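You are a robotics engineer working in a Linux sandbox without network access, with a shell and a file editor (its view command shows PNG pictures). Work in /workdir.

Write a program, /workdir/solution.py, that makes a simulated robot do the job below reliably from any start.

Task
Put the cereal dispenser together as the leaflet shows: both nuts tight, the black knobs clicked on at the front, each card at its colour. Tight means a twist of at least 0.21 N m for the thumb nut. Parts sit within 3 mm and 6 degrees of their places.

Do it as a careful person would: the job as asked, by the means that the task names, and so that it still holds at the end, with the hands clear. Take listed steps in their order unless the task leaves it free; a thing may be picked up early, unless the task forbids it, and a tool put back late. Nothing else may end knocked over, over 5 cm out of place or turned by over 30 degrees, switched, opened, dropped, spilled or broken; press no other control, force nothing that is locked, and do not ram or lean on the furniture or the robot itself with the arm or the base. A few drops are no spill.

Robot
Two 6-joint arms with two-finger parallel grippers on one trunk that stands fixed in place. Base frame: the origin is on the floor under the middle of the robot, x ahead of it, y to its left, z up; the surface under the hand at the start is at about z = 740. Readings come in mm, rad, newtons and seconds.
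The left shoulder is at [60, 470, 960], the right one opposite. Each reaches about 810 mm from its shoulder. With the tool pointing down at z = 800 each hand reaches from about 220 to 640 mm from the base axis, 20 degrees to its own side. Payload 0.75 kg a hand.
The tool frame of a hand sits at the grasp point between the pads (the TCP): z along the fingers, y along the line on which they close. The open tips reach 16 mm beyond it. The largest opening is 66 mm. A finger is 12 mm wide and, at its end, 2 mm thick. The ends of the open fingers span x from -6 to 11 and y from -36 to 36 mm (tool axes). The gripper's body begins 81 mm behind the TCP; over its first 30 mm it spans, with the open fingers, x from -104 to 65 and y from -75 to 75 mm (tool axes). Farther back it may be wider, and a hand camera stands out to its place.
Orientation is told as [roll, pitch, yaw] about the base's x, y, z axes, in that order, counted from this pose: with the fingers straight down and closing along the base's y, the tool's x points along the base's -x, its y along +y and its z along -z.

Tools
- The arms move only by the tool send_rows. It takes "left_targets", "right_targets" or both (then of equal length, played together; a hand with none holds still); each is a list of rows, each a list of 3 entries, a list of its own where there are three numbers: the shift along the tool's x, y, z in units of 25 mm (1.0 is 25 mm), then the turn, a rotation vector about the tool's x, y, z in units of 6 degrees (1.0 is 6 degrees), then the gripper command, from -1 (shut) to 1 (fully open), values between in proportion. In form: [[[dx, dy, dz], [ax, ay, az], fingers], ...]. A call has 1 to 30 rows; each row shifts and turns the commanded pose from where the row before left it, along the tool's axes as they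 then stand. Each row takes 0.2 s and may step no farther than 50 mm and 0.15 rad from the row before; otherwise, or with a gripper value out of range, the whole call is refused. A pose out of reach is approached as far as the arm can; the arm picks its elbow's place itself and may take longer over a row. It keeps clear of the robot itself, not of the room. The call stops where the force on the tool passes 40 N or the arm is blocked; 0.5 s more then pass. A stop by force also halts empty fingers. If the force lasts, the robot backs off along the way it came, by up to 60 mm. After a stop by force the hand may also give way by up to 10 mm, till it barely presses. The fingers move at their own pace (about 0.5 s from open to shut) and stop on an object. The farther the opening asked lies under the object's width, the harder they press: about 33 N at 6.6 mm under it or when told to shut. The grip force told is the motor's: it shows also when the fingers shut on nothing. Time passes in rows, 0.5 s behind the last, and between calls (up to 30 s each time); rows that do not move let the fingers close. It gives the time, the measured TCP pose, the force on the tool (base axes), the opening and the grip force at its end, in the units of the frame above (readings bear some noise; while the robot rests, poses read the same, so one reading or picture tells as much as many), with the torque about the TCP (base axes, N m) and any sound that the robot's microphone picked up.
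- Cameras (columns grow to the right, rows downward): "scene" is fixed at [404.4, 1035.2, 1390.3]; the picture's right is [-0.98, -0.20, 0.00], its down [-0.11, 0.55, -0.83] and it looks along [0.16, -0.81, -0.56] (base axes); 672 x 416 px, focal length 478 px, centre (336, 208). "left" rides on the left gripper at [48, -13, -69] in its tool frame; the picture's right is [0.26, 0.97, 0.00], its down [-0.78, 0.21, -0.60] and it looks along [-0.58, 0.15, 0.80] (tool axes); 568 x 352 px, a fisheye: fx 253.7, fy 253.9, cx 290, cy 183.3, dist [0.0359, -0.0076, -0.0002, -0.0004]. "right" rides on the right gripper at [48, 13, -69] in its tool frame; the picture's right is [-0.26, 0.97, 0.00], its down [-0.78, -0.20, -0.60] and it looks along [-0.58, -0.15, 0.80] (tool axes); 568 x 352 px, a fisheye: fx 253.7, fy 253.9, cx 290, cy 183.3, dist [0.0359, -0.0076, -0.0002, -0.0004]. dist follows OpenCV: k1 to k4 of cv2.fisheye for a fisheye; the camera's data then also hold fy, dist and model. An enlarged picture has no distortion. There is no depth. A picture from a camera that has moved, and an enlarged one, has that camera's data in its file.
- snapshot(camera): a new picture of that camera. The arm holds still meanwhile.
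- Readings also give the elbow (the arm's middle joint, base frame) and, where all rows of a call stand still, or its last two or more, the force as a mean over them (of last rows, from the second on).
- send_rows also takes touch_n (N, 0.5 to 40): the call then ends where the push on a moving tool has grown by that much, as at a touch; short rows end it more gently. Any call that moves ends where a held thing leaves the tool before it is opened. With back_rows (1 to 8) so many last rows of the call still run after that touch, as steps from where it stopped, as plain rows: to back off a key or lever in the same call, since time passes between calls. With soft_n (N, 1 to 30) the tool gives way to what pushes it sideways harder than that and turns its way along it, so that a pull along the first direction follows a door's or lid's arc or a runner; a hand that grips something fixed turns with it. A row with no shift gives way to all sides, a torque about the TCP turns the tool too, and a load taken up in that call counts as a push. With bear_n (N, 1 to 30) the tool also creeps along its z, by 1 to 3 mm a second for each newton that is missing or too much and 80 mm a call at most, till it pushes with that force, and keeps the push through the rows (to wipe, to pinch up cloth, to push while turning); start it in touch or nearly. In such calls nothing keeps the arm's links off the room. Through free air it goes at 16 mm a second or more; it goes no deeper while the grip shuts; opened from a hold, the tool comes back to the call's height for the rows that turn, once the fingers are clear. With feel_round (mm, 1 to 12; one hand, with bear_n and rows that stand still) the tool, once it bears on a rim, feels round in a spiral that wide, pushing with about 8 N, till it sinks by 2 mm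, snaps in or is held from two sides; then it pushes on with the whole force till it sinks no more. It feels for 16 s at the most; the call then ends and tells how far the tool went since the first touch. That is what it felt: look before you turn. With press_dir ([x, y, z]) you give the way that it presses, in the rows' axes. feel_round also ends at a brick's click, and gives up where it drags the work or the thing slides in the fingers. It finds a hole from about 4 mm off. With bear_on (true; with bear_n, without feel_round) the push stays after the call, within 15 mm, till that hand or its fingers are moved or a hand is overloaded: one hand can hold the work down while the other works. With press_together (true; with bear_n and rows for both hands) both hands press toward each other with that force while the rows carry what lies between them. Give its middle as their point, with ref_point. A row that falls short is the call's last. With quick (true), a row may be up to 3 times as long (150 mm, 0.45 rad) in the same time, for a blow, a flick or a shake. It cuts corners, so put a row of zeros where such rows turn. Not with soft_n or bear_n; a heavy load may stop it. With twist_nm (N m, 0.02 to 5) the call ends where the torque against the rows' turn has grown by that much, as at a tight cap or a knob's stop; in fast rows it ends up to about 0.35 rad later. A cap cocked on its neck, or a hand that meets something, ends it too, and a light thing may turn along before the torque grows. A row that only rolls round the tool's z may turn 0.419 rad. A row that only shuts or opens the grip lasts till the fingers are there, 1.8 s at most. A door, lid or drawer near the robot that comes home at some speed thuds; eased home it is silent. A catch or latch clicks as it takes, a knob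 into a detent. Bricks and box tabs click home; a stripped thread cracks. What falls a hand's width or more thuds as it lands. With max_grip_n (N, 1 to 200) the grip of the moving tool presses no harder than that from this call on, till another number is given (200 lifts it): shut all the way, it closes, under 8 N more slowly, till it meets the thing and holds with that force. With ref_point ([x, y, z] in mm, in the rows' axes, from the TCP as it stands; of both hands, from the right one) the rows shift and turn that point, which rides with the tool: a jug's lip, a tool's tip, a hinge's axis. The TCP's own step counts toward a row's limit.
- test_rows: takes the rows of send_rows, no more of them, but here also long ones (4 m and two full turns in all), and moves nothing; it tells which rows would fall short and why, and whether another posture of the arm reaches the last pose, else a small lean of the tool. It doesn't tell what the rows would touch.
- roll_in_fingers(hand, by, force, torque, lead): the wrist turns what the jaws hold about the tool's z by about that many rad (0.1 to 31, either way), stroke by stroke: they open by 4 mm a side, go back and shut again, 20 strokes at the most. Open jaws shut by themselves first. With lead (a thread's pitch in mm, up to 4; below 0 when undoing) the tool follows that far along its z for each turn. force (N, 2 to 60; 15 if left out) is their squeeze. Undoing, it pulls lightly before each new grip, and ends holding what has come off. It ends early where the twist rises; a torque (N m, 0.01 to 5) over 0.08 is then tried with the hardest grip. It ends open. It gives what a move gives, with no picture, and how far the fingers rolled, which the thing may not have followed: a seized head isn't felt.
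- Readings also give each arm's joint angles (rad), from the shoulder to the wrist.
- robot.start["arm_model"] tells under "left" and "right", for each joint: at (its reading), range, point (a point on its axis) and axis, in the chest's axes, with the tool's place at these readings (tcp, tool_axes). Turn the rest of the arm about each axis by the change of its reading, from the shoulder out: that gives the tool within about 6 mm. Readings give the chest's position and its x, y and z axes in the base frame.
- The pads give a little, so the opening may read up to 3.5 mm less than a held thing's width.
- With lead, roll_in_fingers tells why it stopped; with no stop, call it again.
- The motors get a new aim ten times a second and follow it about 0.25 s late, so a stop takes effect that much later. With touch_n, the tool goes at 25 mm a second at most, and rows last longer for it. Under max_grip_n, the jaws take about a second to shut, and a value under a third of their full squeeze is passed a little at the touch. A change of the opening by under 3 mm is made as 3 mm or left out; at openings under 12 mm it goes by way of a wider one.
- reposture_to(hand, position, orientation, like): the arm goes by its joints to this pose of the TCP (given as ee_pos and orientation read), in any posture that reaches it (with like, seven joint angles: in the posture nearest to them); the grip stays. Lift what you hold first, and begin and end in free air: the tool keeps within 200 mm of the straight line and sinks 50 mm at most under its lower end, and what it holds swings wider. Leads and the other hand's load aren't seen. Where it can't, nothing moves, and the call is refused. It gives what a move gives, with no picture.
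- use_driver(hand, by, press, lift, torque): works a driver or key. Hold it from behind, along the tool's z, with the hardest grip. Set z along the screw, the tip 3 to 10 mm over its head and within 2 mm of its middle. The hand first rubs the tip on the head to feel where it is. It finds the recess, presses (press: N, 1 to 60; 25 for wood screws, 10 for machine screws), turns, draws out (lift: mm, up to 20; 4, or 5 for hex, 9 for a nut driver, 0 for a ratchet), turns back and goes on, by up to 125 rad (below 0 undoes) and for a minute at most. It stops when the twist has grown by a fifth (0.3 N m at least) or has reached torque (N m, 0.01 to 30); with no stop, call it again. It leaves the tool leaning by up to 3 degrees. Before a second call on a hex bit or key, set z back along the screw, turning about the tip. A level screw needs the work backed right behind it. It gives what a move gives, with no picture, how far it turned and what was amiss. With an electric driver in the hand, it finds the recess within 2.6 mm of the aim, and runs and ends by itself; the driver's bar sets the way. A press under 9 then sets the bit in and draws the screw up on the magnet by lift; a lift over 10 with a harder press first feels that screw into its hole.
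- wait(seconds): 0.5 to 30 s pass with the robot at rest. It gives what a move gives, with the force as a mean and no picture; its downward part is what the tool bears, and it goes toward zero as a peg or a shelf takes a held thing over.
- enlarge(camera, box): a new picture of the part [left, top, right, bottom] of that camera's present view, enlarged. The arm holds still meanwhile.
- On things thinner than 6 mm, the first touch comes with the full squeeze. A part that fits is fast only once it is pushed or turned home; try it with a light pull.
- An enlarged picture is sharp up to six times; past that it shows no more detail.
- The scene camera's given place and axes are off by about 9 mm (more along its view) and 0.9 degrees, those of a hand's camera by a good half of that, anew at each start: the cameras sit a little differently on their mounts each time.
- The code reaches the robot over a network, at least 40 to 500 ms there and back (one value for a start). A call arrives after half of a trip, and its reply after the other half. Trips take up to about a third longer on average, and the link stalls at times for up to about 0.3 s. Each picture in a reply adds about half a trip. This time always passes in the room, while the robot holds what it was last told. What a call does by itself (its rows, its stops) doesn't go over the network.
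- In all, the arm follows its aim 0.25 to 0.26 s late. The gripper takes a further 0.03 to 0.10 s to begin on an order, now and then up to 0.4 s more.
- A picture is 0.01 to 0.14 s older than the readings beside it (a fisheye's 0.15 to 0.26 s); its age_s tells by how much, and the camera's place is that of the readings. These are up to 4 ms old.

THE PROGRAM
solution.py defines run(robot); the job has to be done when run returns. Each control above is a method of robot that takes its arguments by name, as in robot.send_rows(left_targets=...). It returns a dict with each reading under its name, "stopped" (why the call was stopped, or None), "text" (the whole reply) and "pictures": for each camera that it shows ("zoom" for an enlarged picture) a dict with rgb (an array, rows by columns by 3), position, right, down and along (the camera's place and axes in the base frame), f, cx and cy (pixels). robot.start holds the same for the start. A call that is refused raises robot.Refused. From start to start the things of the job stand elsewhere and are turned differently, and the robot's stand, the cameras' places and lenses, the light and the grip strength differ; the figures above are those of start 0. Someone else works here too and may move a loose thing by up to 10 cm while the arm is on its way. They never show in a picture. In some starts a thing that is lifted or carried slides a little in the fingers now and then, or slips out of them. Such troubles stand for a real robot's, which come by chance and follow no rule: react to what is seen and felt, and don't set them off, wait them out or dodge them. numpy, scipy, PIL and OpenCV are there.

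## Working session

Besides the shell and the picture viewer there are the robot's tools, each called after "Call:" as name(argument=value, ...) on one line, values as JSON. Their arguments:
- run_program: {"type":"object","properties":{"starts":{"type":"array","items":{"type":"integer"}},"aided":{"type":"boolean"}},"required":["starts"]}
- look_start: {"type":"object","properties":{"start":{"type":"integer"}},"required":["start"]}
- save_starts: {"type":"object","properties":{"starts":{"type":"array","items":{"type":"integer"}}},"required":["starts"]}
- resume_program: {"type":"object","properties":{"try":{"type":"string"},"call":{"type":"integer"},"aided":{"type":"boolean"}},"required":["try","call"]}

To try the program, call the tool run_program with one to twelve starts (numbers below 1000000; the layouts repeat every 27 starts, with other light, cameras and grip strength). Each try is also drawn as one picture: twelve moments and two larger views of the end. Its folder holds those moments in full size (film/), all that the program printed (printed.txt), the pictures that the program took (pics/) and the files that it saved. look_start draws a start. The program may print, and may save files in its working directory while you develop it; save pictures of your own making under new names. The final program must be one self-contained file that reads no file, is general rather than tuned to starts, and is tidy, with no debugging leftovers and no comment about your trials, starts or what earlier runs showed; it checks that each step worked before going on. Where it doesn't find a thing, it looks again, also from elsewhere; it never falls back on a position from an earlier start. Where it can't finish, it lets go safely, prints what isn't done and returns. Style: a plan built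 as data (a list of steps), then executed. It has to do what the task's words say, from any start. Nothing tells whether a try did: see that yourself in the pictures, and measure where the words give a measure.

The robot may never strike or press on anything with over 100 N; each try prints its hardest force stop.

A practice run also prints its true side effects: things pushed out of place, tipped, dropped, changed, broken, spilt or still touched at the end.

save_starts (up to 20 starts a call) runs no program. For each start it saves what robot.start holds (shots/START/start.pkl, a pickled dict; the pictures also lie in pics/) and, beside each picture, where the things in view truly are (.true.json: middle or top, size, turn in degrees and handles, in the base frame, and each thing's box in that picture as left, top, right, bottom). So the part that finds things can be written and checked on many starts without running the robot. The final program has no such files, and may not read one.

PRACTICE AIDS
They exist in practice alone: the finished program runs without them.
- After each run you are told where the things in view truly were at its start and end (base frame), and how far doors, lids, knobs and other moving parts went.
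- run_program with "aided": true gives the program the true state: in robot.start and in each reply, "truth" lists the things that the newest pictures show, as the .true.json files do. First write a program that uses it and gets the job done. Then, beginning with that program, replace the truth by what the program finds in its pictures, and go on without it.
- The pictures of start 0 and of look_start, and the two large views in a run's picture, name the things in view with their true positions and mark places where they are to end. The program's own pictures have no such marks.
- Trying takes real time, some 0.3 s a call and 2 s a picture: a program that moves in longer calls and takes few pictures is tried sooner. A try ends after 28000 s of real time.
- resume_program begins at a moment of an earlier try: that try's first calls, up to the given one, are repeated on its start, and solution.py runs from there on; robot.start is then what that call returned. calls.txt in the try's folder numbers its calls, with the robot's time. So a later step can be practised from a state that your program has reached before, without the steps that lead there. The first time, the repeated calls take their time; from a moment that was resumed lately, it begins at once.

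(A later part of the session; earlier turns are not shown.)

```bash
cd /workdir; W=120 dev/lg 044 'STEP (7|8|9) ' | grep -E "77|79" ; for s in 77; do a=$(grep -E "STEP 7 " runs/044_start$s/log.txt | sed -E 's/^\[([0-9]+).*/\1/'); b=$(grep -E "STEP 9 " runs/044_start$s/log.txt | sed -E 's/^\[([0-9]+).*/\1/'); W=110 dev/sl 044_start$s $a $b | grep -v "in hand" | head -90; done
```

```text
[338 679s] STEP 7 first thumb nut on its stud
[403 799s] STEP 9 left thumb nut tight
[479 792s] STEP 8 second thumb nut on its stud
[498 796s] STEP 8 second thumb nut on its stud
[479 886s] STEP 7 first thumb nut on its stud
== 044_start77
[452 770s] STEP 9 left thumb nut tight
== 044_start79
[279 442s] STEP 7 first thumb nut on its stud
[375 683s] placed bridge [-0.04 0.67 0.49 0.03 0.09 0.01] 0.77
[375 683s] STEP 7 first thumb nut on its stud
[375 683s] ways nut 34 (0.1, 'right', 0, ([443., -122.])) None
[384 699s] gripped nut right tilt 0 miss 0.8 width 25.9 of 28 26.4
[393 717s] check fit nut [-1.62 -0.97 27.46 -0.72 0.74 -2.06]
[397 720s] check fit nut [0.06 1.13 11.63 -0.61 -0.68 -0.03]
[403 731s] poised [0. 0.] 1.0 [0.87 1.15 11.28 -0.1 0.26 1.21]
[404 732s] lowered [1.26 1.29 11.07 -0.04 0.27 1.16] [5.4 4.5 12.6]
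[405 734s] lowered [1.22 1.2 10.96 -0.03 0.27 1.16] [-6.3 -5.8 11.5]
[412 743s] poised [-0.44 0.41] 1.4 [1.06 0.72 14.49 -0.17 -0.02 0.56]
[413 745s] lowered [1.83 0.85 10.7 -0.44 -0.01 0.66] [-13.8 -12.2 6.8]
[414 746s] lowered [1.9 1.04 10.68 -0.51 0.01 0.66] [-13.9 -12. 7.6]
[421 756s] poised [0.07 -0.85] 0.3 [0.62 0.36 15.09 0.5 -0.2 0.16]
[422 758s] lowered [1.22 -0.52 10.51 0.18 0.06 0.2 ] [-6.6 -5. 8.6]
[423 759s] lowered [1.22 -0.52 10.51 0.18 0.06 0.2 ] [-5.2 -4.5 7.8]
[427 761s] check fit nut [2.68 -1.85 18.69 0.78 -0.3 -0.23]
[431 764s] check fit nut [-0.86 -1.82 15.41 0.12 -0.06 -0.43]
[433 768s] poised [0.63 0.82] 0.3 [0.82 1.53 14.55 1.03 -0.5 -0.18]
[434 770s] lowered [0.99 1. 10.44 0.25 -0.2 -0.24] [-15.6 -13.5 10.5]
[435 771s] lowered [1.15 1.24 10.49 -0.05 -0.09 -0.24] [-16.1 -13.2 8.8]
[441 780s] poised [-1.18 -0.21] 0.3 [-0.67 0.67 13.73 0.18 -0.05 0.94]
[442 781s] lowered [-0.63 0.43 10.34 -0.03 0.12 0.87] [-7.8 -7.2 11.7]
[443 783s] lowered [-0.52 0.58 10.31 -0.07 0.13 0.86] [-14.4 -13. 10. ]
[450 793s] poised [1.13 -0.72] 0.3 [1.53 -0.26 10.72 0.47 0.07 0.02]
[451 794s] lowered [1.77 -0.35 10.5 0.44 -0.03 -0. ] [-6.4 -5.2 11.5]
[452 796s] lowered [1.77 -0.35 10.5 0.44 -0.03 -0. ] [-5.9 -5.7 10.9]
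[456 797s] check fit nut [1.77 -0.51 12.65 0.23 -0.05 -0.3 ]
[457 800s] poised [-0.38 1.42] 0.3 [0.02 2.31 12.85 0.72 -0.24 -0.12]
[458 801s] lowered [0.16 1.9 10.76 0.54 -0.19 -0.14] [0.1 0.4 14.1]
[459 803s] lowered [0.16 1.9 10.76 0.54 -0.19 -0.14] [-8.7 -7.7 11.1]
[466 813s] poised [-0.73 -1.41] 1.3 [-0.31 0.48 12. 0.42 0.04 0.42]
[467 814s] lowered [-0.19 0.18 10.37 0.07 0.16 0.41] [-13.5 -12.6 8.6]
[468 816s] lowered [-0.15 0.33 10.38 0.08 0.15 0.41] [-12.8 -10.3 8.1]
[473 823s] poised [1.59 0.58] 0.4 [1.37 1.05 10.67 0.31 -0.23 0.17]
[474 824s] lowered [1.58 0.56 10.32 0.16 -0.15 0.12] [-11.7 -10. 10.3]
[475 826s] lowered [1.53 0.63 10.33 0.17 -0.15 0.13] [-11.7 -10.2 10.5]
[479 827s] check fit nut [1.1 0.76 11.07 -0.03 -0.12 -0.13]
[485 837s] poised [-1.66 0.69] 1.1 [-0.47 1.22 10.95 0.02 0.09 0.02]
[486 839s] lowered [-0.62 0.17 10.79 -0.24 0.21 0.27] [-11.7 -9.3 6.1]
[487 840s] lowered [-0.62 0.16 10.7 -0.25 0.22 0.27] [-12.3 -9.2 7.1]
[493 849s] poised [0.8 -1.72] 0.4 [0.98 -1.03 11.93 -0.4 0.03 0.89]
[494 850s] lowered [1.22 -0.89 10.65 -0.42 0.03 0.99] [0. -1.5 10.2]
[495 852s] lowered [1.25 -0.78 10.62 -0.37 0.01 0.99] [-7.8 -6.3 11. ]
[497 855s] poised [0.59 1.9 ] 0.2 [0.97 2.7 13.3 0.63 0.06 -0.03]
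[498 856s] lowered [0.61 2.24 10.75 0.31 0.19 -0.01] [-7.7 -6.4 6.6]
[499 858s] lowered [0.61 2.24 10.75 0.31 0.19 -0.01] [-1.4 -0.7 9.8]
[503 859s] check fit nut [0.12 1.63 14.36 0.15 0.23 -0.22]
[508 868s] poised [-1.8 -1.04] 0.4 [-1.53 -0.7 13.28 0.45 -0.48 -0.85]
[509 869s] lowered [-1.81 -1.07 10.57 -0.01 -0.26 -0.86] [-14.8 -13.2 8.9]
[510 870s] lowered [-1.74 -1.04 10.57 -0. -0.27 -0.87] [-5.7 -7.2 13.2]
[516 879s] poised [2.11 -0.46] 0.4 [2.34 -0.26 11.96 0.66 -0.56 -0.32]
[517 881s] lowered [2.66 -0.57 10.11 0.13 -0.39 -0.35] [-15.4 -13.7 10. ]
[518 882s] lowered [2.82 -0.39 10.16 -0.18 -0.25 -0.38] [-14.8 -13.5 8.6]
[525 892s] poised [-1.29 1.84] 2.1 [-1.91 0.59 12.42 -0.32 0.21 -0.1 ]
[526 894s] lowered [-1.94 -0.17 10.21 -0.65 0.32 -0.12] [-12. -11.2 6.7]
[527 895s] lowered [-1.99 -0.09 10.21 -0.64 0.32 -0.11] [-10.5 -9.5 7.4]
[531 896s] check fit nut [-2.8 0.11 12.78 -0.57 0.35 -0.3 ]
[537 907s] poised [-0.3 -2.3] 0.5 [-0.32 -1.99 13.47 0.57 -0.03 -0.38]
[538 908s] lowered [-1.25 -2.28 2.49 -0.35 0.43 -0.32] [-8. -5.4 0.2]
[539 910s] sink -3.0 [-0.85 -1.82 1.75 -0.12 -0.06 0.14] [-0.8 -2.1 14. ]
[540 911s] sink -3.0 [-0.77 -1.39 0.7 0.07 -0.26 0.23] [7.2 4.4 18.1]
[543 911s] check fit nut [-0.86 -1.86 2.03 -0. -0.41 0.29]
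[548 916s] placed nut [-0.25 -0.85 0.61 -0.17 -1.05 -0.23] 0.58
[548 916s] STEP 8 second thumb nut on its stud
[548 916s] ways nut 16 (0.2, 'left', 0, ([436., 129.])) None
[557 934s] gripped nut left tilt 0 miss 0.7 width 26.2 of 28 27.5
[566 952s] check fit nut [-1.15 0.69 27.91 0.36 0.56 -0.78]
[570 955s] check fit nut [0.9 -0.75 14.44 -0.35 -0.72 -0.38]
[572 960s] poised [0. 0.] 0.4 [-0.41 -1.13 14.09 -0.48 -0.31 -0.42]
[573 961s] lowered [-0.43 -1.05 11.9 -0.21 -0.55 -0.38] [-12.1 12.6 5.8]
[574 963s] lowered [-0.43 -1.05 11.9 -0.21 -0.55 -0.38] [-4. 3.2 9.3]
[581 973s] poised [-0.44 0.41] 0.7 [-0.08 -0.78 14.92 -0.21 -0.1 0.19]
[582 974s] lowered [0.12 -0.48 11.56 0.2 -0.25 0.17] [-10.8 9.6 10. ]
[583 976s] lowered [0.08 -0.59 11.57 0.18 -0.24 0.17] [-10.5 10.3 8.1]
[585 978s] poised [0.07 -0.85] 0.4 [-0.23 -1.33 14. -0.33 0.07 -0.23]
[586 980s] lowered [-0.84 -1.53 11.51 -0.12 -0. -0.19] [-12.6 11.9 9.1]
[587 981s] lowered [-0.93 -1.83 11.55 -0.14 0.01 -0.19] [-12.1 10.6 9.9]
[591 983s] check fit nut [-0.78 -2.53 12.13 0.11 -0.23 -0.4 ]
[592 986s] poised [0.63 0.82] 0.3 [0.4 0.27 13.35 -0.42 -0.09 0.2 ]
[593 987s] lowered [-0.47 1.78 5.41 0.21 -0.13 0.14] [-3.5 2.2 3.5]
[594 989s] lowered [-0.41 1.52 5.05 0.17 -0.13 0.15] [1.3 -1.6 4.5]
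[595 990s] lowered [-0.61 1.54 3.36 0.22 -0.13 0.13] [0.6 -1.9 5.1]
[596 992s] sink -3.0 [-0.51 1.22 1.35 0.07 -0.01 0.05] [-0.4 -1.7 10.1]
[597 993s] sink -3.0 [-0.46 1.15 1.35 0.06 -0.01 -0.06] [3.2 -2.4 14.7]
[598 995s] sink -3.0 [-0.49 1.05 1.25 -0.18 0.04 -0.05] [6. -5.7 16.6]
[601 995s] check fit nut [-0.47 0.87 1.57 -0.45 -0.32 -0.45]
[606 1001s] placed nut [-0.03 0.71 1.06 -0.28 -1.19 -0.52] 0.6
[606 1001s] STEP 9 left thumb nut tight
```

```bash
cd /workdir; cat dev/stub.py; cp dev/stub.py solution.py; df -h /workdir | tail -1; du -sh runs; dev/fall 1 2>&1 | tail -8
```

```text
import sys
sys.path.insert(0,'/workdir/dev')
from harness import *
def run(robot):
    drive(robot)
/dev/vda        252G   13G   70G  15% /
11G	runs
seed 1 ok 27
```

Call:
run_program(starts=[84,85,86,87,88,89,90,91,92,93,94,95], aided=true)

```text
start 84: the program ran to its end; ended at 2128 s after 1171 calls; force stops 0; side effects: none; picture: runs/049_start84/film.png
truly, at the start (base frame, mm): cereal stand middle [621.0, -137.0, 806.0], turned 176.0 degrees; crumb pan middle [313.0, -86.0, 749.0], turned -84.0 degrees; bridge board middle [410.0, -100.0, 746.0], turned -95.0 degrees; cereal chute middle [336.0, 237.0, 782.0], turned 100.0 degrees; paddle wheel middle [397.0, 131.0, 760.0], turned -118.0 degrees; cereal hopper middle [529.0, 137.0, 789.0], turned -120.0 degrees; hopper lid middle [484.0, 384.0, 756.0], turned -15.0 degrees; cereal chute middle [519.0, -269.0, 782.0], turned 49.0 degrees; paddle wheel middle [384.0, -328.0, 760.0], turned -95.0 degrees; cereal hopper middle [690.0, -310.0, 789.0], turned -73.0 degrees; hopper lid middle [592.0, -519.0, 756.0], turned 136.0 degrees; name card middle [344.0, -462.0, 766.0], turned -64.0 degrees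; name card middle [387.0, -441.0, 766.0], turned -64.0 degrees; thumb nut middle [324.0, 53.0, 747.0], turned -95.0 degrees; wheel knob middle [460.0, 242.0, 751.0], turned -132.0 degrees; thumb nut middle [306.0, -260.0, 747.0], turned 66.0 degrees
truly, at the end (base frame, mm): cereal stand middle [426.0, -9.0, 806.0], turned -90.0 degrees; crumb pan middle [447.0, -11.0, 756.0], turned -90.0 degrees; bridge board middle [447.0, -9.0, 851.0], turned -90.0 degrees; cereal chute middle [448.0, 49.0, 875.0], turned 90.0 degrees; paddle wheel middle [438.0, 50.0, 888.0], turned -90.0 degrees; cereal hopper middle [448.0, 49.0, 958.0], turned -89.0 degrees; hopper lid middle [449.0, 48.0, 1016.0], turned 1.0 degrees; cereal chute middle [447.0, -66.0, 875.0], turned 90.0 degrees; paddle wheel middle [440.0, -66.0, 888.0], turned -90.0 degrees; cereal hopper middle [448.0, -66.0, 958.0], turned 0.0 degrees; hopper lid middle [447.0, -65.0, 1016.0], turned 180.0 degrees; name card middle [373.0, 49.0, 769.0], turned -90.0 degrees; name card middle [372.0, -67.0, 769.0], turned -90.0 degrees; thumb nut middle [447.0, 115.0, 864.0], turned -4.0 degrees; wheel knob middle [402.0, -66.0, 888.0], turned 90.0 degrees; thumb nut middle [446.0, -135.0, 864.0], turned 66.0 degrees
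A thumb nut is tight with 0.30 N m.
A thumb nut is tight with 0.37 N m.

start 85: the program ran to its end; ended at 2075 s after 1271 calls; force stops 0; side effects: none; picture: runs/049_start85/film.png
truly, at the start (base frame, mm): cereal stand middle [574.0, -85.0, 806.0], turned 1.0 degrees; crumb pan middle [280.0, -130.0, 749.0], turned -90.0 degrees; bridge board middle [368.0, -138.0, 746.0], turned -84.0 degrees; cereal chute middle [450.0, 75.0, 782.0], turned 126.0 degrees; paddle wheel middle [325.0, 91.0, 760.0], turned -85.0 degrees; cereal hopper middle [579.0, 57.0, 789.0], turned -90.0 degrees; hopper lid middle [546.0, 227.0, 756.0], turned 75.0 degrees; cereal chute middle [356.0, -628.0, 782.0], turned 34.0 degrees; paddle wheel middle [331.0, -338.0, 760.0], turned -98.0 degrees; cereal hopper middle [531.0, -363.0, 789.0], turned -147.0 degrees; hopper lid middle [570.0, -574.0, 756.0], turned -167.0 degrees; name card middle [295.0, -485.0, 766.0], turned -75.0 degrees; name card middle [341.0, -473.0, 766.0], turned -75.0 degrees; thumb nut middle [282.0, 157.0, 747.0], turned -113.0 degrees; wheel knob middle [386.0, 174.0, 751.0], turned -70.0 degrees; thumb nut middle [244.0, -273.0, 747.0], turned -104.0 degrees
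truly, at the end (base frame, mm): cereal stand middle [431.0, -13.0, 806.0], turned -89.0 degrees; crumb pan middle [452.0, -14.0, 756.0], turned -89.0 degrees; bridge board middle [451.0, -14.0, 851.0], turned -89.0 degrees; cereal chute middle [450.0, 44.0, 875.0], turned 91.0 degrees; paddle wheel middle [442.0, 45.0, 888.0], turned -89.0 degrees; cereal hopper middle [451.0, 45.0, 958.0], turned -89.0 degrees; hopper lid middle [452.0, 44.0, 1016.0], turned 91.0 degrees; cereal chute middle [452.0, -71.0, 875.0], turned 91.0 degrees; cereal hopper middle [453.0, -71.0, 958.0], turned -179.0 degrees; hopper lid middle [453.0, -71.0, 1016.0], turned -89.0 degrees; name card middle [377.0, 44.0, 769.0], turned -89.0 degrees; name card middle [378.0, -73.0, 769.0], turned -89.0 degrees; thumb nut middle [449.0, 112.0, 864.0], turned -125.0 degrees; wheel knob middle [406.0, -72.0, 888.0], turned -89.0 degrees; wheel knob middle [405.0, 44.0, 888.0], turned 91.0 degrees; card holder middle [322.0, -478.0, 748.0], turned -75.0 degrees
stand within reach: the chute has been moved
A thumb nut is tight with 0.35 N m.
A thumb nut is tight with 0.33 N m.

start 86: the program ran to its end; ended at 1908 s after 1218 calls; force stops 0; side effects: none; picture: runs/049_start86/film.png
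truly, at the start (base frame, mm): cereal stand middle [567.0, -26.0, 806.0], turned 24.0 degrees; crumb pan middle [255.0, -65.0, 749.0], turned -91.0 degrees; bridge board middle [350.0, -53.0, 746.0], turned -85.0 degrees; cereal chute middle [324.0, 300.0, 782.0], turned 169.0 degrees; paddle wheel middle [347.0, 145.0, 760.0], turned -88.0 degrees; cereal hopper middle [526.0, 172.0, 789.0], turned -71.0 degrees; hopper lid middle [506.0, 399.0, 756.0], turned -41.0 degrees; cereal chute middle [327.0, -309.0, 782.0], turned 107.0 degrees; paddle wheel middle [330.0, -235.0, 760.0], turned -90.0 degrees; cereal hopper middle [544.0, -229.0, 789.0], turned -113.0 degrees; hopper lid middle [597.0, -387.0, 756.0], turned -146.0 degrees; name card middle [414.0, -407.0, 766.0], turned -106.0 degrees; name card middle [460.0, -421.0, 766.0], turned -106.0 degrees; thumb nut middle [259.0, 112.0, 747.0], turned -81.0 degrees; wheel knob middle [427.0, 231.0, 751.0], turned -80.0 degrees; thumb nut middle [247.0, -285.0, 747.0], turned 89.0 degrees
truly, at the end (base frame, mm): cereal stand middle [419.0, 10.0, 806.0], turned -88.0 degrees; crumb pan middle [439.0, 9.0, 756.0], turned -88.0 degrees; bridge board middle [439.0, 11.0, 851.0], turned -88.0 degrees; cereal chute middle [437.0, 69.0, 875.0], turned -88.0 degrees; paddle wheel middle [427.0, 69.0, 888.0], turned -88.0 degrees; cereal hopper middle [437.0, 69.0, 958.0], turned 2.0 degrees; hopper lid middle [438.0, 70.0, 1016.0], turned 2.0 degrees; cereal chute middle [442.0, -46.0, 875.0], turned 92.0 degrees; paddle wheel middle [434.0, -46.0, 888.0], turned -87.0 degrees; cereal hopper middle [443.0, -45.0, 958.0], turned -88.0 degrees; hopper lid middle [443.0, -45.0, 1016.0], turned -88.0 degrees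; name card middle [363.0, 66.0, 769.0], turned -88.0 degrees; name card middle [368.0, -50.0, 769.0], turned -88.0 degrees; thumb nut middle [434.0, 136.0, 864.0], turned -49.0 degrees; wheel knob middle [397.0, -48.0, 888.0], turned -87.0 degrees; thumb nut middle [444.0, -114.0, 864.0], turned 180.0 degrees
A thumb nut is tight with 0.33 N m.
A thumb nut is tight with 0.29 N m.

start 87: the program ran to its end; ended at 1609 s after 1074 calls; force stops 0; side effects: none; picture: runs/049_start87/film.png
truly, at the start (base frame, mm): cereal stand middle [594.0, -126.0, 806.0], turned -29.0 degrees; crumb pan middle [280.0, -107.0, 749.0], turned -90.0 degrees; bridge board middle [371.0, -132.0, 746.0], turned -97.0 degrees; cereal chute middle [302.0, 231.0, 782.0], turned -179.0 degrees; paddle wheel middle [347.0, 114.0, 760.0], turned -98.0 degrees; cereal hopper middle [581.0, 89.0, 789.0], turned 108.0 degrees; hopper lid middle [557.0, 269.0, 756.0], turned -110.0 degrees; cereal chute middle [441.0, -330.0, 782.0], turned -105.0 degrees; paddle wheel middle [318.0, -351.0, 760.0], turned -106.0 degrees; cereal hopper middle [609.0, -371.0, 789.0], turned -82.0 degrees; hopper lid middle [566.0, -542.0, 756.0], turned 97.0 degrees; name card middle [312.0, -477.0, 766.0], turned -86.0 degrees; name card middle [360.0, -473.0, 766.0], turned -86.0 degrees; thumb nut middle [253.0, 85.0, 747.0], turned 97.0 degrees; wheel knob middle [458.0, 102.0, 751.0], turned -65.0 degrees; thumb nut middle [288.0, -265.0, 747.0], turned -82.0 degrees
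truly, at the end (base frame, mm): cereal stand middle [424.0, -11.0, 806.0], turned -87.0 degrees; crumb pan middle [443.0, -11.0, 757.0], turned -87.0 degrees; bridge board middle [444.0, -9.0, 851.0], turned -87.0 degrees; cereal chute middle [441.0, 48.0, 875.0], turned -87.0 degrees; paddle wheel middle [432.0, 48.0, 888.0], turned -87.0 degrees; cereal hopper middle [441.0, 48.0, 958.0], turned 93.0 degrees; hopper lid middle [441.0, 48.0, 1016.0], turned -87.0 degrees; cereal chute middle [447.0, -67.0, 875.0], turned -87.0 degrees; paddle wheel middle [438.0, -68.0, 888.0], turned -87.0 degrees; cereal hopper middle [448.0, -66.0, 958.0], turned -87.0 degrees; hopper lid middle [448.0, -66.0, 1016.0], turned -177.0 degrees; name card middle [367.0, 44.0, 769.0], turned -87.0 degrees; name card middle [373.0, -71.0, 769.0], turned -88.0 degrees; thumb nut middle [437.0, 115.0, 864.0], turned 117.0 degrees; wheel knob middle [401.0, -70.0, 888.0], turned -87.0 degrees; thumb nut middle [450.0, -135.0, 864.0], turned -75.0 degrees
A thumb nut is tight with 0.32 N m.
A thumb nut is tight with 0.34 N m.

start 88: the program ran to its end; ended at 1889 s after 1193 calls; force stops 0; side effects: none; picture: runs/049_start88/film.png
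truly, at the start (base frame, mm): cereal stand middle [486.0, 125.0, 806.0], turned -87.0 degrees; crumb pan middle [284.0, 95.0, 749.0], turned -92.0 degrees; bridge board middle [361.0, 80.0, 746.0], turned -90.0 degrees; cereal chute middle [491.0, 362.0, 782.0], turned 146.0 degrees; paddle wheel middle [341.0, 282.0, 760.0], turned -91.0 degrees; cereal hopper middle [637.0, 116.0, 789.0], turned 12.0 degrees; hopper lid middle [578.0, 478.0, 756.0], turned -90.0 degrees; cereal chute middle [462.0, -115.0, 782.0], turned -94.0 degrees; paddle wheel middle [359.0, -117.0, 760.0], turned -88.0 degrees; cereal hopper middle [565.0, -120.0, 789.0], turned -81.0 degrees; hopper lid middle [529.0, -300.0, 756.0], turned -111.0 degrees; name card middle [369.0, -338.0, 766.0], turned -125.0 degrees; name card middle [408.0, -366.0, 766.0], turned -125.0 degrees; thumb nut middle [251.0, 242.0, 747.0], turned -120.0 degrees; wheel knob middle [396.0, 397.0, 751.0], turned 73.0 degrees; thumb nut middle [250.0, -57.0, 747.0], turned -86.0 degrees
truly, at the end (base frame, mm): cereal stand middle [425.0, 12.0, 806.0], turned -92.0 degrees; crumb pan middle [444.0, 12.0, 756.0], turned -92.0 degrees; bridge board middle [444.0, 12.0, 851.0], turned 88.0 degrees; cereal chute middle [447.0, 70.0, 875.0], turned 88.0 degrees; paddle wheel middle [438.0, 70.0, 888.0], turned -92.0 degrees; cereal hopper middle [447.0, 69.0, 958.0], turned -2.0 degrees; hopper lid middle [448.0, 69.0, 1016.0], turned -92.0 degrees; cereal chute middle [442.0, -46.0, 875.0], turned -92.0 degrees; paddle wheel middle [434.0, -46.0, 888.0], turned -92.0 degrees; cereal hopper middle [443.0, -46.0, 958.0], turned -92.0 degrees; hopper lid middle [444.0, -45.0, 1016.0], turned -2.0 degrees;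 name card middle [373.0, 72.0, 769.0], turned -92.0 degrees; name card middle [369.0, -45.0, 769.0], turned -92.0 degrees; thumb nut middle [449.0, 136.0, 864.0], turned -111.0 degrees; wheel knob middle [396.0, -45.0, 888.0], turned -92.0 degrees; thumb nut middle [440.0, -114.0, 864.0], turned -169.0 degrees
A thumb nut is tight with 0.34 N m.
A thumb nut is tight with 0.33 N m.

start 89: the program ran to its end; ended at 1655 s after 1116 calls; force stops 0; side effects: none; picture: runs/049_start89/film.png
truly, at the start (base frame, mm): cereal stand middle [573.0, -49.0, 806.0], turned -86.0 degrees; crumb pan middle [312.0, -59.0, 749.0], turned -83.0 degrees; bridge board middle [418.0, -104.0, 746.0], turned -96.0 degrees; cereal chute middle [338.0, 222.0, 782.0], turned 165.0 degrees; paddle wheel middle [427.0, 102.0, 760.0], turned -75.0 degrees; cereal hopper middle [569.0, 184.0, 789.0], turned -4.0 degrees; hopper lid middle [485.0, 371.0, 756.0], turned 141.0 degrees; cereal chute middle [542.0, -318.0, 782.0], turned 88.0 degrees; paddle wheel middle [378.0, -297.0, 760.0], turned -102.0 degrees; cereal hopper middle [650.0, -290.0, 789.0], turned 159.0 degrees; hopper lid middle [685.0, -453.0, 756.0], turned 98.0 degrees; name card middle [472.0, -424.0, 766.0], turned -94.0 degrees; name card middle [520.0, -427.0, 766.0], turned -94.0 degrees; thumb nut middle [325.0, 80.0, 747.0], turned -81.0 degrees; wheel knob middle [459.0, 201.0, 751.0], turned 60.0 degrees; thumb nut middle [320.0, -212.0, 747.0], turned -104.0 degrees
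truly, at the end (base frame, mm): cereal stand middle [418.0, -2.0, 806.0], turned -87.0 degrees; crumb pan middle [438.0, -1.0, 756.0], turned -87.0 degrees; bridge board middle [439.0, 0.0, 851.0], turned 93.0 degrees; cereal chute middle [436.0, 57.0, 875.0], turned -87.0 degrees; paddle wheel middle [428.0, 57.0, 888.0], turned -87.0 degrees; cereal hopper middle [437.0, 57.0, 958.0], turned -87.0 degrees; hopper lid middle [438.0, 56.0, 1016.0], turned -177.0 degrees; cereal chute middle [443.0, -58.0, 875.0], turned 93.0 degrees; paddle wheel middle [435.0, -58.0, 888.0], turned -86.0 degrees; cereal hopper middle [443.0, -57.0, 958.0], turned -177.0 degrees; hopper lid middle [443.0, -57.0, 1016.0], turned -177.0 degrees; name card middle [361.0, 53.0, 769.0], turned -87.0 degrees; name card middle [368.0, -63.0, 769.0], turned -87.0 degrees; thumb nut middle [431.0, 124.0, 864.0], turned 41.0 degrees; wheel knob middle [397.0, -60.0, 888.0], turned -86.0 degrees; thumb nut middle [445.0, -126.0, 864.0], turned -106.0 degrees
bridge on the posts: the bridge has been moved
A thumb nut is tight with 0.36 N m.
A thumb nut is tight with 0.33 N m.

start 90: the program ran to its end; ended at 1698 s after 1093 calls; force stops 0; side effects: none; picture: runs/049_start90/film.png
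truly, at the start (base frame, mm): cereal stand middle [622.0, -99.0, 806.0], turned -178.0 degrees; crumb pan middle [305.0, -14.0, 749.0], turned -90.0 degrees; bridge board middle [405.0, 11.0, 746.0], turned -91.0 degrees; cereal chute middle [390.0, 280.0, 782.0], turned 176.0 degrees; paddle wheel middle [339.0, 206.0, 760.0], turned -93.0 degrees; cereal hopper middle [571.0, 157.0, 789.0], turned 148.0 degrees; hopper lid middle [527.0, 431.0, 756.0], turned 159.0 degrees; cereal chute middle [476.0, -527.0, 782.0], turned -20.0 degrees; paddle wheel middle [364.0, -239.0, 760.0], turned -79.0 degrees; cereal hopper middle [557.0, -245.0, 789.0], turned 177.0 degrees; hopper lid middle [635.0, -431.0, 756.0], turned 159.0 degrees; name card middle [323.0, -357.0, 766.0], turned -83.0 degrees; name card middle [370.0, -351.0, 766.0], turned -83.0 degrees; thumb nut middle [316.0, 130.0, 747.0], turned -99.0 degrees; wheel knob middle [467.0, 206.0, 751.0], turned 4.0 degrees; thumb nut middle [367.0, -167.0, 747.0], turned -27.0 degrees
truly, at the end (base frame, mm): cereal stand middle [427.0, 9.0, 806.0], turned -91.0 degrees; crumb pan middle [446.0, 10.0, 756.0], turned 89.0 degrees; bridge board middle [447.0, 9.0, 851.0], turned 89.0 degrees; cereal chute middle [448.0, 66.0, 875.0], turned 89.0 degrees; paddle wheel middle [440.0, 67.0, 888.0], turned -91.0 degrees; cereal hopper middle [447.0, 66.0, 958.0], turned 179.0 degrees; hopper lid middle [448.0, 66.0, 1016.0], turned 89.0 degrees; cereal chute middle [446.0, -50.0, 875.0], turned -91.0 degrees; paddle wheel middle [438.0, -50.0, 888.0], turned -91.0 degrees; cereal hopper middle [446.0, -50.0, 958.0], turned 179.0 degrees; hopper lid middle [447.0, -50.0, 1016.0], turned 179.0 degrees; name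 card middle [374.0, 69.0, 769.0], turned -91.0 degrees; name card middle [372.0, -48.0, 769.0], turned -91.0 degrees; thumb nut middle [450.0, 134.0, 864.0], turned -82.0 degrees; wheel knob middle [400.0, -49.0, 888.0], turned -91.0 degrees; thumb nut middle [444.0, -116.0, 864.0], turned -22.0 degrees
A thumb nut is tight with 0.36 N m.
A thumb nut is tight with 0.31 N m.

start 91: the program ran to its end; ended at 1823 s after 1092 calls; force stops 0; side effects: none; picture: runs/049_start91/film.png
truly, at the start (base frame, mm): cereal stand middle [605.0, -141.0, 806.0], turned -26.0 degrees; crumb pan middle [286.0, -121.0, 749.0], turned -91.0 degrees; bridge board middle [393.0, -122.0, 746.0], turned -90.0 degrees; cereal chute middle [430.0, 91.0, 782.0], turned -61.0 degrees; paddle wheel middle [327.0, 79.0, 760.0], turned -87.0 degrees; cereal hopper middle [557.0, 86.0, 789.0], turned -93.0 degrees; hopper lid middle [316.0, 188.0, 756.0], turned -91.0 degrees; cereal chute middle [299.0, -411.0, 782.0], turned 157.0 degrees; paddle wheel middle [332.0, -324.0, 760.0], turned -92.0 degrees; cereal hopper middle [626.0, -359.0, 789.0], turned -90.0 degrees; hopper lid middle [462.0, -543.0, 756.0], turned -141.0 degrees; name card middle [478.0, -385.0, 766.0], turned -112.0 degrees; name card middle [523.0, -403.0, 766.0], turned -112.0 degrees; thumb nut middle [250.0, 23.0, 747.0], turned -85.0 degrees; wheel knob middle [502.0, 178.0, 751.0], turned -99.0 degrees; thumb nut middle [249.0, -272.0, 747.0], turned -24.0 degrees
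truly, at the end (base frame, mm): cereal stand middle [418.0, 11.0, 806.0], turned -88.0 degrees; crumb pan middle [438.0, 10.0, 756.0], turned -88.0 degrees; bridge board middle [438.0, 12.0, 851.0], turned -88.0 degrees; cereal chute middle [436.0, 69.0, 875.0], turned -88.0 degrees; paddle wheel middle [427.0, 69.0, 888.0], turned -88.0 degrees; cereal hopper middle [436.0, 69.0, 958.0], turned -88.0 degrees; hopper lid middle [435.0, 68.0, 1016.0], turned -178.0 degrees; cereal chute middle [441.0, -46.0, 875.0], turned 93.0 degrees; paddle wheel middle [431.0, -47.0, 888.0], turned -87.0 degrees; cereal hopper middle [441.0, -46.0, 958.0], turned -87.0 degrees; hopper lid middle [442.0, -47.0, 1016.0], turned 3.0 degrees; name card middle [362.0, 67.0, 769.0], turned -88.0 degrees; name card middle [366.0, -49.0, 769.0], turned -88.0 degrees; thumb nut middle [433.0, 136.0, 864.0], turned -75.0 degrees; wheel knob middle [394.0, -49.0, 888.0], turned 93.0 degrees; thumb nut middle [443.0, -113.0, 864.0], turned -78.0 degrees
A thumb nut is tight with 0.29 N m.
A thumb nut is tight with 0.37 N m.
first lid on its hopper: the lid has been moved

start 92: the program ran to its end; ended at 1567 s after 1064 calls; force stops 0; side effects: none; picture: runs/049_start92/film.png
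truly, at the start (base frame, mm): cereal stand middle [644.0, -172.0, 806.0], turned -22.0 degrees; crumb pan middle [314.0, -181.0, 749.0], turned -88.0 degrees; bridge board middle [424.0, -150.0, 746.0], turned -90.0 degrees; cereal chute middle [473.0, 48.0, 782.0], turned -99.0 degrees; paddle wheel middle [371.0, 85.0, 760.0], turned -60.0 degrees; cereal hopper middle [603.0, 99.0, 789.0], turned -18.0 degrees; hopper lid middle [600.0, 255.0, 756.0], turned 135.0 degrees; cereal chute middle [320.0, -474.0, 782.0], turned 74.0 degrees; paddle wheel middle [344.0, -391.0, 760.0], turned -92.0 degrees; cereal hopper middle [628.0, -422.0, 789.0], turned -62.0 degrees; hopper lid middle [691.0, -586.0, 756.0], turned -127.0 degrees; name card middle [457.0, -441.0, 766.0], turned -93.0 degrees; name card middle [505.0, -444.0, 766.0], turned -93.0 degrees; thumb nut middle [301.0, -31.0, 747.0], turned -9.0 degrees; wheel knob middle [487.0, 148.0, 751.0], turned -85.0 degrees; thumb nut middle [317.0, -325.0, 747.0], turned -117.0 degrees
truly, at the end (base frame, mm): cereal stand middle [422.0, -6.0, 806.0], turned -90.0 degrees; crumb pan middle [443.0, -4.0, 757.0], turned -89.0 degrees; bridge board middle [442.0, -7.0, 851.0], turned 91.0 degrees; cereal chute middle [442.0, 51.0, 875.0], turned -90.0 degrees; paddle wheel middle [434.0, 51.0, 888.0], turned -90.0 degrees; cereal hopper middle [442.0, 50.0, 958.0], turned 0.0 degrees; hopper lid middle [443.0, 51.0, 1016.0], turned 90.0 degrees; cereal chute middle [443.0, -65.0, 875.0], turned 91.0 degrees; paddle wheel middle [435.0, -66.0, 888.0], turned -89.0 degrees; cereal hopper middle [444.0, -66.0, 958.0], turned 1.0 degrees; hopper lid middle [444.0, -66.0, 1016.0], turned -89.0 degrees; name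 card middle [368.0, 52.0, 769.0], turned -90.0 degrees; name card middle [369.0, -64.0, 769.0], turned -90.0 degrees; thumb nut middle [441.0, 119.0, 864.0], turned 26.0 degrees; wheel knob middle [397.0, -66.0, 888.0], turned -89.0 degrees; thumb nut middle [443.0, -131.0, 864.0], turned -127.0 degrees
A thumb nut is tight with 0.28 N m.
A thumb nut is tight with 0.36 N m.

start 93: the program ran to its end; ended at 1434 s after 1060 calls; force stops 0; side effects: none; picture: runs/049_start93/film.png
truly, at the start (base frame, mm): cereal stand middle [478.0, -21.0, 806.0], turned -88.0 degrees; crumb pan middle [281.0, -30.0, 749.0], turned -87.0 degrees; bridge board middle [361.0, -20.0, 746.0], turned -90.0 degrees; cereal chute middle [434.0, 191.0, 782.0], turned -86.0 degrees; paddle wheel middle [301.0, 215.0, 760.0], turned -75.0 degrees; cereal hopper middle [555.0, 230.0, 789.0], turned -115.0 degrees; hopper lid middle [313.0, 354.0, 756.0], turned 156.0 degrees; cereal chute middle [622.0, -3.0, 782.0], turned -59.0 degrees; paddle wheel middle [310.0, -257.0, 760.0], turned -110.0 degrees; cereal hopper middle [664.0, -247.0, 789.0], turned 153.0 degrees; hopper lid middle [627.0, -460.0, 756.0], turned 151.0 degrees; name card middle [344.0, -432.0, 766.0], turned -63.0 degrees; name card middle [387.0, -410.0, 766.0], turned -63.0 degrees; thumb nut middle [276.0, 109.0, 747.0], turned -110.0 degrees; wheel knob middle [440.0, 278.0, 751.0], turned -76.0 degrees; thumb nut middle [266.0, -338.0, 747.0], turned -15.0 degrees
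truly, at the end (base frame, mm): cereal stand middle [435.0, -5.0, 806.0], turned -88.0 degrees; crumb pan middle [456.0, -6.0, 756.0], turned -88.0 degrees; bridge board middle [456.0, -4.0, 851.0], turned -88.0 degrees; cereal chute middle [454.0, 54.0, 875.0], turned -88.0 degrees; paddle wheel middle [445.0, 54.0, 888.0], turned -89.0 degrees; cereal hopper middle [454.0, 53.0, 958.0], turned -178.0 degrees; cereal chute middle [458.0, -62.0, 875.0], turned -88.0 degrees; paddle wheel middle [450.0, -63.0, 888.0], turned -88.0 degrees; cereal hopper middle [458.0, -62.0, 958.0], turned -179.0 degrees; name card middle [379.0, 51.0, 769.0], turned -88.0 degrees; name card middle [382.0, -64.0, 769.0], turned -88.0 degrees; thumb nut middle [451.0, 120.0, 864.0], turned -111.0 degrees; wheel knob middle [413.0, -64.0, 888.0], turned 92.0 degrees; thumb nut middle [459.0, -130.0, 864.0], turned 12.0 degrees; wheel knob middle [408.0, 53.0, 888.0], turned 91.0 degrees; card holder middle [363.0, -421.0, 748.0], turned -64.0 degrees
A thumb nut is tight with 0.39 N m.
A thumb nut is tight with 0.30 N m.

start 94: the program ran to its end; ended at 1731 s after 1171 calls; force stops 0; side effects: none; picture: runs/049_start94/film.png
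truly, at the start (base frame, mm): cereal stand middle [647.0, -92.0, 806.0], turned -7.0 degrees; crumb pan middle [320.0, 6.0, 749.0], turned -91.0 degrees; bridge board middle [412.0, -100.0, 746.0], turned -90.0 degrees; cereal chute middle [335.0, 265.0, 782.0], turned -82.0 degrees; paddle wheel middle [390.0, 153.0, 760.0], turned -90.0 degrees; cereal hopper middle [598.0, 180.0, 789.0], turned -99.0 degrees; hopper lid middle [577.0, 331.0, 756.0], turned -124.0 degrees; cereal chute middle [505.0, -283.0, 782.0], turned 64.0 degrees; paddle wheel middle [342.0, -294.0, 760.0], turned -87.0 degrees; cereal hopper middle [691.0, -284.0, 789.0], turned -122.0 degrees; hopper lid middle [673.0, -423.0, 756.0], turned -96.0 degrees; name card middle [475.0, -487.0, 766.0], turned -75.0 degrees; name card middle [521.0, -475.0, 766.0], turned -75.0 degrees; thumb nut middle [304.0, 183.0, 747.0], turned 100.0 degrees; wheel knob middle [431.0, 236.0, 751.0], turned 63.0 degrees; thumb nut middle [350.0, -218.0, 747.0], turned -94.0 degrees
truly, at the end (base frame, mm): cereal stand middle [419.0, -14.0, 806.0], turned -89.0 degrees; crumb pan middle [439.0, -13.0, 756.0], turned -89.0 degrees; bridge board middle [440.0, -13.0, 851.0], turned -89.0 degrees; cereal chute middle [439.0, 45.0, 875.0], turned -89.0 degrees; paddle wheel middle [430.0, 45.0, 888.0], turned -88.0 degrees; cereal hopper middle [439.0, 45.0, 958.0], turned -89.0 degrees; hopper lid middle [439.0, 45.0, 1016.0], turned -179.0 degrees; cereal chute middle [441.0, -70.0, 875.0], turned 91.0 degrees; paddle wheel middle [433.0, -70.0, 888.0], turned -89.0 degrees; cereal hopper middle [441.0, -70.0, 958.0], turned -89.0 degrees; hopper lid middle [440.0, -70.0, 1016.0], turned -89.0 degrees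; name card middle [364.0, 43.0, 769.0], turned -89.0 degrees; name card middle [366.0, -74.0, 769.0], turned -89.0 degrees; thumb nut middle [437.0, 111.0, 864.0], turned 117.0 degrees; wheel knob middle [395.0, -71.0, 888.0], turned -89.0 degrees; thumb nut middle [442.0, -139.0, 864.0], turned -64.0 degrees
crumb pan in its recess: the pan has been moved
A thumb nut is tight with 0.30 N m.
A thumb nut is tight with 0.35 N m.

start 95: the program ran to its end; ended at 1566 s after 1088 calls; force stops 0; side effects: none; picture: runs/049_start95/film.png
truly, at the start (base frame, mm): cereal stand middle [607.0, -53.0, 806.0], turned -87.0 degrees; crumb pan middle [353.0, -41.0, 749.0], turned -91.0 degrees; bridge board middle [462.0, -73.0, 746.0], turned -98.0 degrees; cereal chute middle [395.0, 325.0, 782.0], turned -118.0 degrees; paddle wheel middle [424.0, 144.0, 760.0], turned -58.0 degrees; cereal hopper middle [638.0, 163.0, 789.0], turned -96.0 degrees; hopper lid middle [644.0, 313.0, 756.0], turned -124.0 degrees; cereal chute middle [750.0, -191.0, 782.0], turned 26.0 degrees; paddle wheel middle [515.0, -351.0, 760.0], turned -81.0 degrees; cereal hopper middle [640.0, -330.0, 789.0], turned -106.0 degrees; hopper lid middle [665.0, -501.0, 756.0], turned 163.0 degrees; name card middle [449.0, -443.0, 766.0], turned -86.0 degrees; name card middle [497.0, -439.0, 766.0], turned -86.0 degrees; thumb nut middle [425.0, 219.0, 747.0], turned 88.0 degrees; wheel knob middle [504.0, 242.0, 751.0], turned -80.0 degrees; thumb nut middle [370.0, -211.0, 747.0], turned -72.0 degrees
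truly, at the end (base frame, mm): cereal stand middle [423.0, -9.0, 806.0], turned -92.0 degrees; crumb pan middle [444.0, -11.0, 756.0], turned -93.0 degrees; bridge board middle [444.0, -9.0, 851.0], turned -92.0 degrees; cereal chute middle [446.0, 48.0, 875.0], turned -92.0 degrees; paddle wheel middle [438.0, 48.0, 888.0], turned -92.0 degrees; cereal hopper middle [447.0, 48.0, 958.0], turned -92.0 degrees; hopper lid middle [446.0, 47.0, 1016.0], turned 178.0 degrees; cereal chute middle [442.0, -68.0, 875.0], turned 88.0 degrees; paddle wheel middle [434.0, -67.0, 888.0], turned -92.0 degrees; cereal hopper middle [443.0, -67.0, 958.0], turned -92.0 degrees; hopper lid middle [443.0, -67.0, 1016.0], turned 178.0 degrees; name card middle [372.0, 51.0, 769.0], turned -92.0 degrees; name card middle [367.0, -65.0, 769.0], turned -92.0 degrees; thumb nut middle [448.0, 116.0, 864.0], turned 79.0 degrees; wheel knob middle [396.0, -66.0, 888.0], turned 88.0 degrees; thumb nut middle [438.0, -134.0, 864.0], turned -142.0 degrees
A thumb nut is tight with 0.32 N m.
A thumb nut is tight with 0.29 N m.
first chute in the bridge: the chute has been moved
```

```bash
cd /workdir; W=520 dev/lg 049 'FINAL|TROUBLE|FAILED|ERROR|last look '
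```

```text
== 049_start84
[1165 2115s] last look [0.62 0.55 0.6 ] [1.4 -0.6 0.4 -0.1 -0.1 0.1] [-0.2 1.7 1.3 -0.7 0.2 -0.1] [0.8 0.3 -0. -0.3 0. 0.4]
[1171 2125s] FINAL board[0,21,111]0/0 chute[-58,22,135]0/0 chute[57,21,135]0/0 hopper[-58,22,218]1/0 hopper[57,22,218]0/0 pan[2,21,16]0/0 lid[-57,23,276]1/0 lid[56,21,276]0/0 card[-58,-53,29]0/0 card[58,-54,29]0/0 wheel[-59,12,148]0/90 wheel[57,14,148]0/90 nut[-124,21,124]-4/0 nut[126,20,124]-24/0 knob[57,-24,148]0/90
== 049_start85
[202 391s] TROUBLE stand within reach the chute has been moved
[1265 2065s] last look [0.5 0.54 0.64] [-0.1 1.4 0.4 0.5 0.2 -0.3] [0.2 -0.9 0.6 -0.5 0.4 0.4] [-0.3 -0.8 0.4 -0.8 0.3 0.1]
[1271 2074s] FINAL board[1,20,111]0/0 holder[463,-117,8]14/0 chute[-57,20,135]0/0 chute[58,20,135]0/0 hopper[-58,21,218]0/0 hopper[58,21,218]0/0 pan[1,21,16]0/0 lid[-57,22,276]0/0 lid[58,21,276]0/0 card[-58,-53,29]0/0 card[59,-54,29]0/0 wheel[-58,12,148]0/90 wheel[59,11,148]0/90 nut[-125,20,124]-36/0 nut[125,20,124]39/0 knob[59,-26,148]0/90 knob[-57,-25,148]0/90
== 049_start86
[1213 1901s] last look [0.59 0.48 0.36] [0.6 0.1 0.1 0.3 0.2 0. ] [2.1 -1.9 1.3 -1.1 0.9 -0.1] [-0.2 -2.1 0.4 -1. 0.3 -0.2]
[1218 1907s] FINAL board[0,20,111]0/0 chute[-58,20,135]0/0 chute[57,21,135]0/0 hopper[-58,20,218]0/0 hopper[56,22,218]0/0 pan[2,20,16]0/0 lid[-59,21,276]0/0 lid[56,22,276]0/0 card[-58,-54,29]0/0 card[58,-53,29]0/0 wheel[-59,10,148]0/90 wheel[56,13,148]1/90 nut[-125,19,124]39/0 nut[125,21,124]-2/0 knob[57,-24,148]1/90
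== 049_start87
[1068 1601s] last look [0.55 0.7 0.64] [0.8 1. 0.3 -0.1 0.1 0.2] [-0.9 1.1 1.3 -1. -0.2 -0.4] [-0.8 -1.3 0.2 -0.6 -0.1 -0.5]
[1074 1609s] FINAL board[-1,20,111]0/0 chute[-58,20,135]0/0 chute[57,20,135]0/0 hopper[-58,20,218]0/0 hopper[56,21,218]0/0 pan[1,19,17]0/1 lid[-58,20,276]0/0 lid[56,21,276]0/0 card[-58,-54,29]0/0 card[57,-54,29]-1/0 wheel[-59,11,148]0/90 wheel[58,11,148]0/90 nut[-125,20,124]24/0 nut[125,19,124]12/0 knob[58,-26,148]0/90
== 049_start88
[1187 1879s] last look [0.5 0.67 0.63] [-0.6 -0.4 0.3 0.7 0.1 0.1] [-0.7 -0.9 1.7 0.6 -0.9 0.2] [0.3 -2. 1.5 0.8 0.7 0.2]
[1193 1888s] FINAL board[-1,19,111]0/0 chute[-59,20,135]0/0 chute[57,19,135]0/0 hopper[-58,20,218]0/0 hopper[57,20,218]0/0 pan[-1,19,16]0/0 lid[-58,21,276]0/0 lid[56,21,276]0/0 card[-58,-54,29]0/0 card[59,-54,29]0/0 wheel[-58,11,148]0/90 wheel[58,11,148]0/90 nut[-125,20,124]-19/0 nut[125,19,124]13/0 knob[58,-27,148]0/90
== 049_start89
[342 539s] TROUBLE bridge on the posts the bridge has been moved
[1111 1648s] last look [0.64 0.63 0.6 ] [-0.5 0.4 0.1 0.2 -0.3 -0.1] [-1. 0.1 1.4 -1. -0.6 -0.2] [0.9 0.3 1.1 -0.7 0.1 -0. ]
[1116 1654s] FINAL board[-1,21,111]0/0 chute[-58,21,135]0/0 chute[57,22,135]0/0 hopper[-58,22,218]0/0 hopper[56,22,218]0/0 pan[0,20,16]0/0 lid[-57,23,276]0/0 lid[56,22,276]0/0 card[-58,-54,29]0/0 card[58,-53,29]0/0 wheel[-58,13,148]0/90 wheel[57,14,148]1/90 nut[-125,20,124]38/0 nut[125,20,124]-19/0 knob[57,-24,148]1/90
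== 049_start90
[1087 1689s] last look [0.62 0.6 0.66] [-0. 0. 0.4 0.4 -0. 0.1] [-0.8 -1.5 1.3 0.4 -0.8 0.7] [-0.6 0.6 1.3 -0.7 0.2 0.5]
[1093 1697s] FINAL board[0,20,111]0/0 chute[-57,20,135]0/0 chute[59,20,135]0/0 hopper[-57,19,218]0/0 hopper[59,20,218]0/0 pan[-1,19,16]0/0 lid[-57,20,276]0/0 lid[59,21,276]0/0 card[-59,-54,29]0/0 card[58,-54,29]0/0 wheel[-58,12,148]0/90 wheel[59,12,148]0/90 nut[-125,21,124]9/0 nut[125,19,124]-21/0 knob[58,-26,148]0/90
== 049_start91
[1007 1671s] TROUBLE first lid on its hopper the lid has been moved
[1087 1814s] last look [0.53 0.67 0.63] [0.3 0. 0.2 -0.3 0.2 -0.1] [-0.5 -2.4 0.9 0.7 -1. -0. ] [0.5 -0.5 1. 0.2 0.6 0. ]
[1092 1821s] FINAL board[0,20,111]0/0 chute[-57,20,135]0/0 chute[58,21,135]1/0 hopper[-57,20,218]0/0 hopper[58,21,218]1/0 pan[2,20,16]0/0 lid[-56,19,276]0/0 lid[59,22,276]1/0 card[-58,-54,29]0/0 card[58,-54,29]0/0 wheel[-58,11,148]0/90 wheel[58,11,148]1/90 nut[-124,19,124]13/0 nut[125,21,124]10/0 knob[59,-26,148]1/90
== 049_start92
[1058 1559s] last look [0.52 0.58 0.61] [0.8 -0.4 0.1 0.4 -0. 0.2] [-0.8 0.7 1.4 -0.7 0.4 0.7] [-0.6 -0.4 1. 0.4 -0.9 -0.1]
[1064 1566s] FINAL board[1,20,111]1/0 chute[-57,20,135]0/0 chute[59,21,135]1/0 hopper[-56,20,218]0/0 hopper[60,22,218]1/0 pan[-2,21,17]1/1 lid[-57,21,276]0/0 lid[60,22,276]1/0 card[-58,-54,29]0/0 card[58,-53,29]0/0 wheel[-57,12,148]0/90 wheel[60,13,148]1/90 nut[-125,19,124]26/0 nut[125,21,124]-37/0 knob[60,-25,148]1/90
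== 049_start93
[1055 1427s] last look [0.67 0.59 0.66] [1.1 -0.9 0.1 -0.1 0. -0. ] [0.4 0.4 0.7 0.2 -0.3 0. ] [-0.1 0.8 0.8 -0.9 -0.5 -0.3]
[1060 1433s] FINAL board[0,21,111]0/0 holder[413,-86,8]24/0 chute[-58,21,135]0/0 chute[58,21,135]0/0 hopper[-57,21,218]0/0 hopper[58,21,218]-1/0 pan[2,21,16]0/0 lid[-58,22,276]0/0 lid[58,21,276]-1/0 card[-58,-54,29]0/0 card[57,-55,29]0/0 wheel[-59,12,148]-1/90 wheel[58,13,148]0/90 nut[-124,20,124]-23/0 nut[126,20,124]10/0 knob[58,-24,148]0/90 knob[-59,-25,148]-1/90
== 049_start94
[251 441s] TROUBLE crumb pan in its recess the pan has been moved
[1165 1722s] last look [0.52 0.62 0.59] [0.8 -0.3 0.5 -0.2 0.1 -0.1] [-1.2 -0.8 1.2 0.6 -0.7 -0. ] [2.3 2.1 0.9 -0.8 0.5 0.3]
[1171 1730s] FINAL board[-1,21,111]0/0 chute[-59,21,135]0/0 chute[56,21,135]0/0 hopper[-59,21,218]0/0 hopper[56,21,218]0/0 pan[-1,20,16]0/0 lid[-59,21,276]0/0 lid[56,20,276]0/0 card[-58,-54,29]0/0 card[59,-54,29]0/0 wheel[-59,12,148]1/90 wheel[56,13,148]0/90 nut[-125,20,124]26/0 nut[125,21,124]25/0 knob[57,-25,148]0/90
== 049_start95
[619 926s] TROUBLE first chute in the bridge the chute has been moved
[1083 1560s] last look [0.54 0.6 0.58] [0.7 -0. 0.7 -0. 0.1 0.1] [-0.4 -0.7 0.4 0.1 -0.4 0.3] [0.1 0.5 0.8 -0.9 0.6 0.1]
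[1088 1566s] FINAL board[-1,21,111]0/0 chute[-58,21,135]0/0 chute[58,21,135]0/0 hopper[-58,22,218]0/0 hopper[57,22,218]0/0 pan[1,21,16]-1/0 lid[-57,21,276]0/0 lid[57,22,276]0/0 card[-58,-53,29]0/0 card[58,-54,29]0/0 wheel[-57,13,148]0/90 wheel[58,13,148]0/90 nut[-126,21,124]-9/0 nut[124,19,124]40/0 knob[58,-25,148]0/90
```

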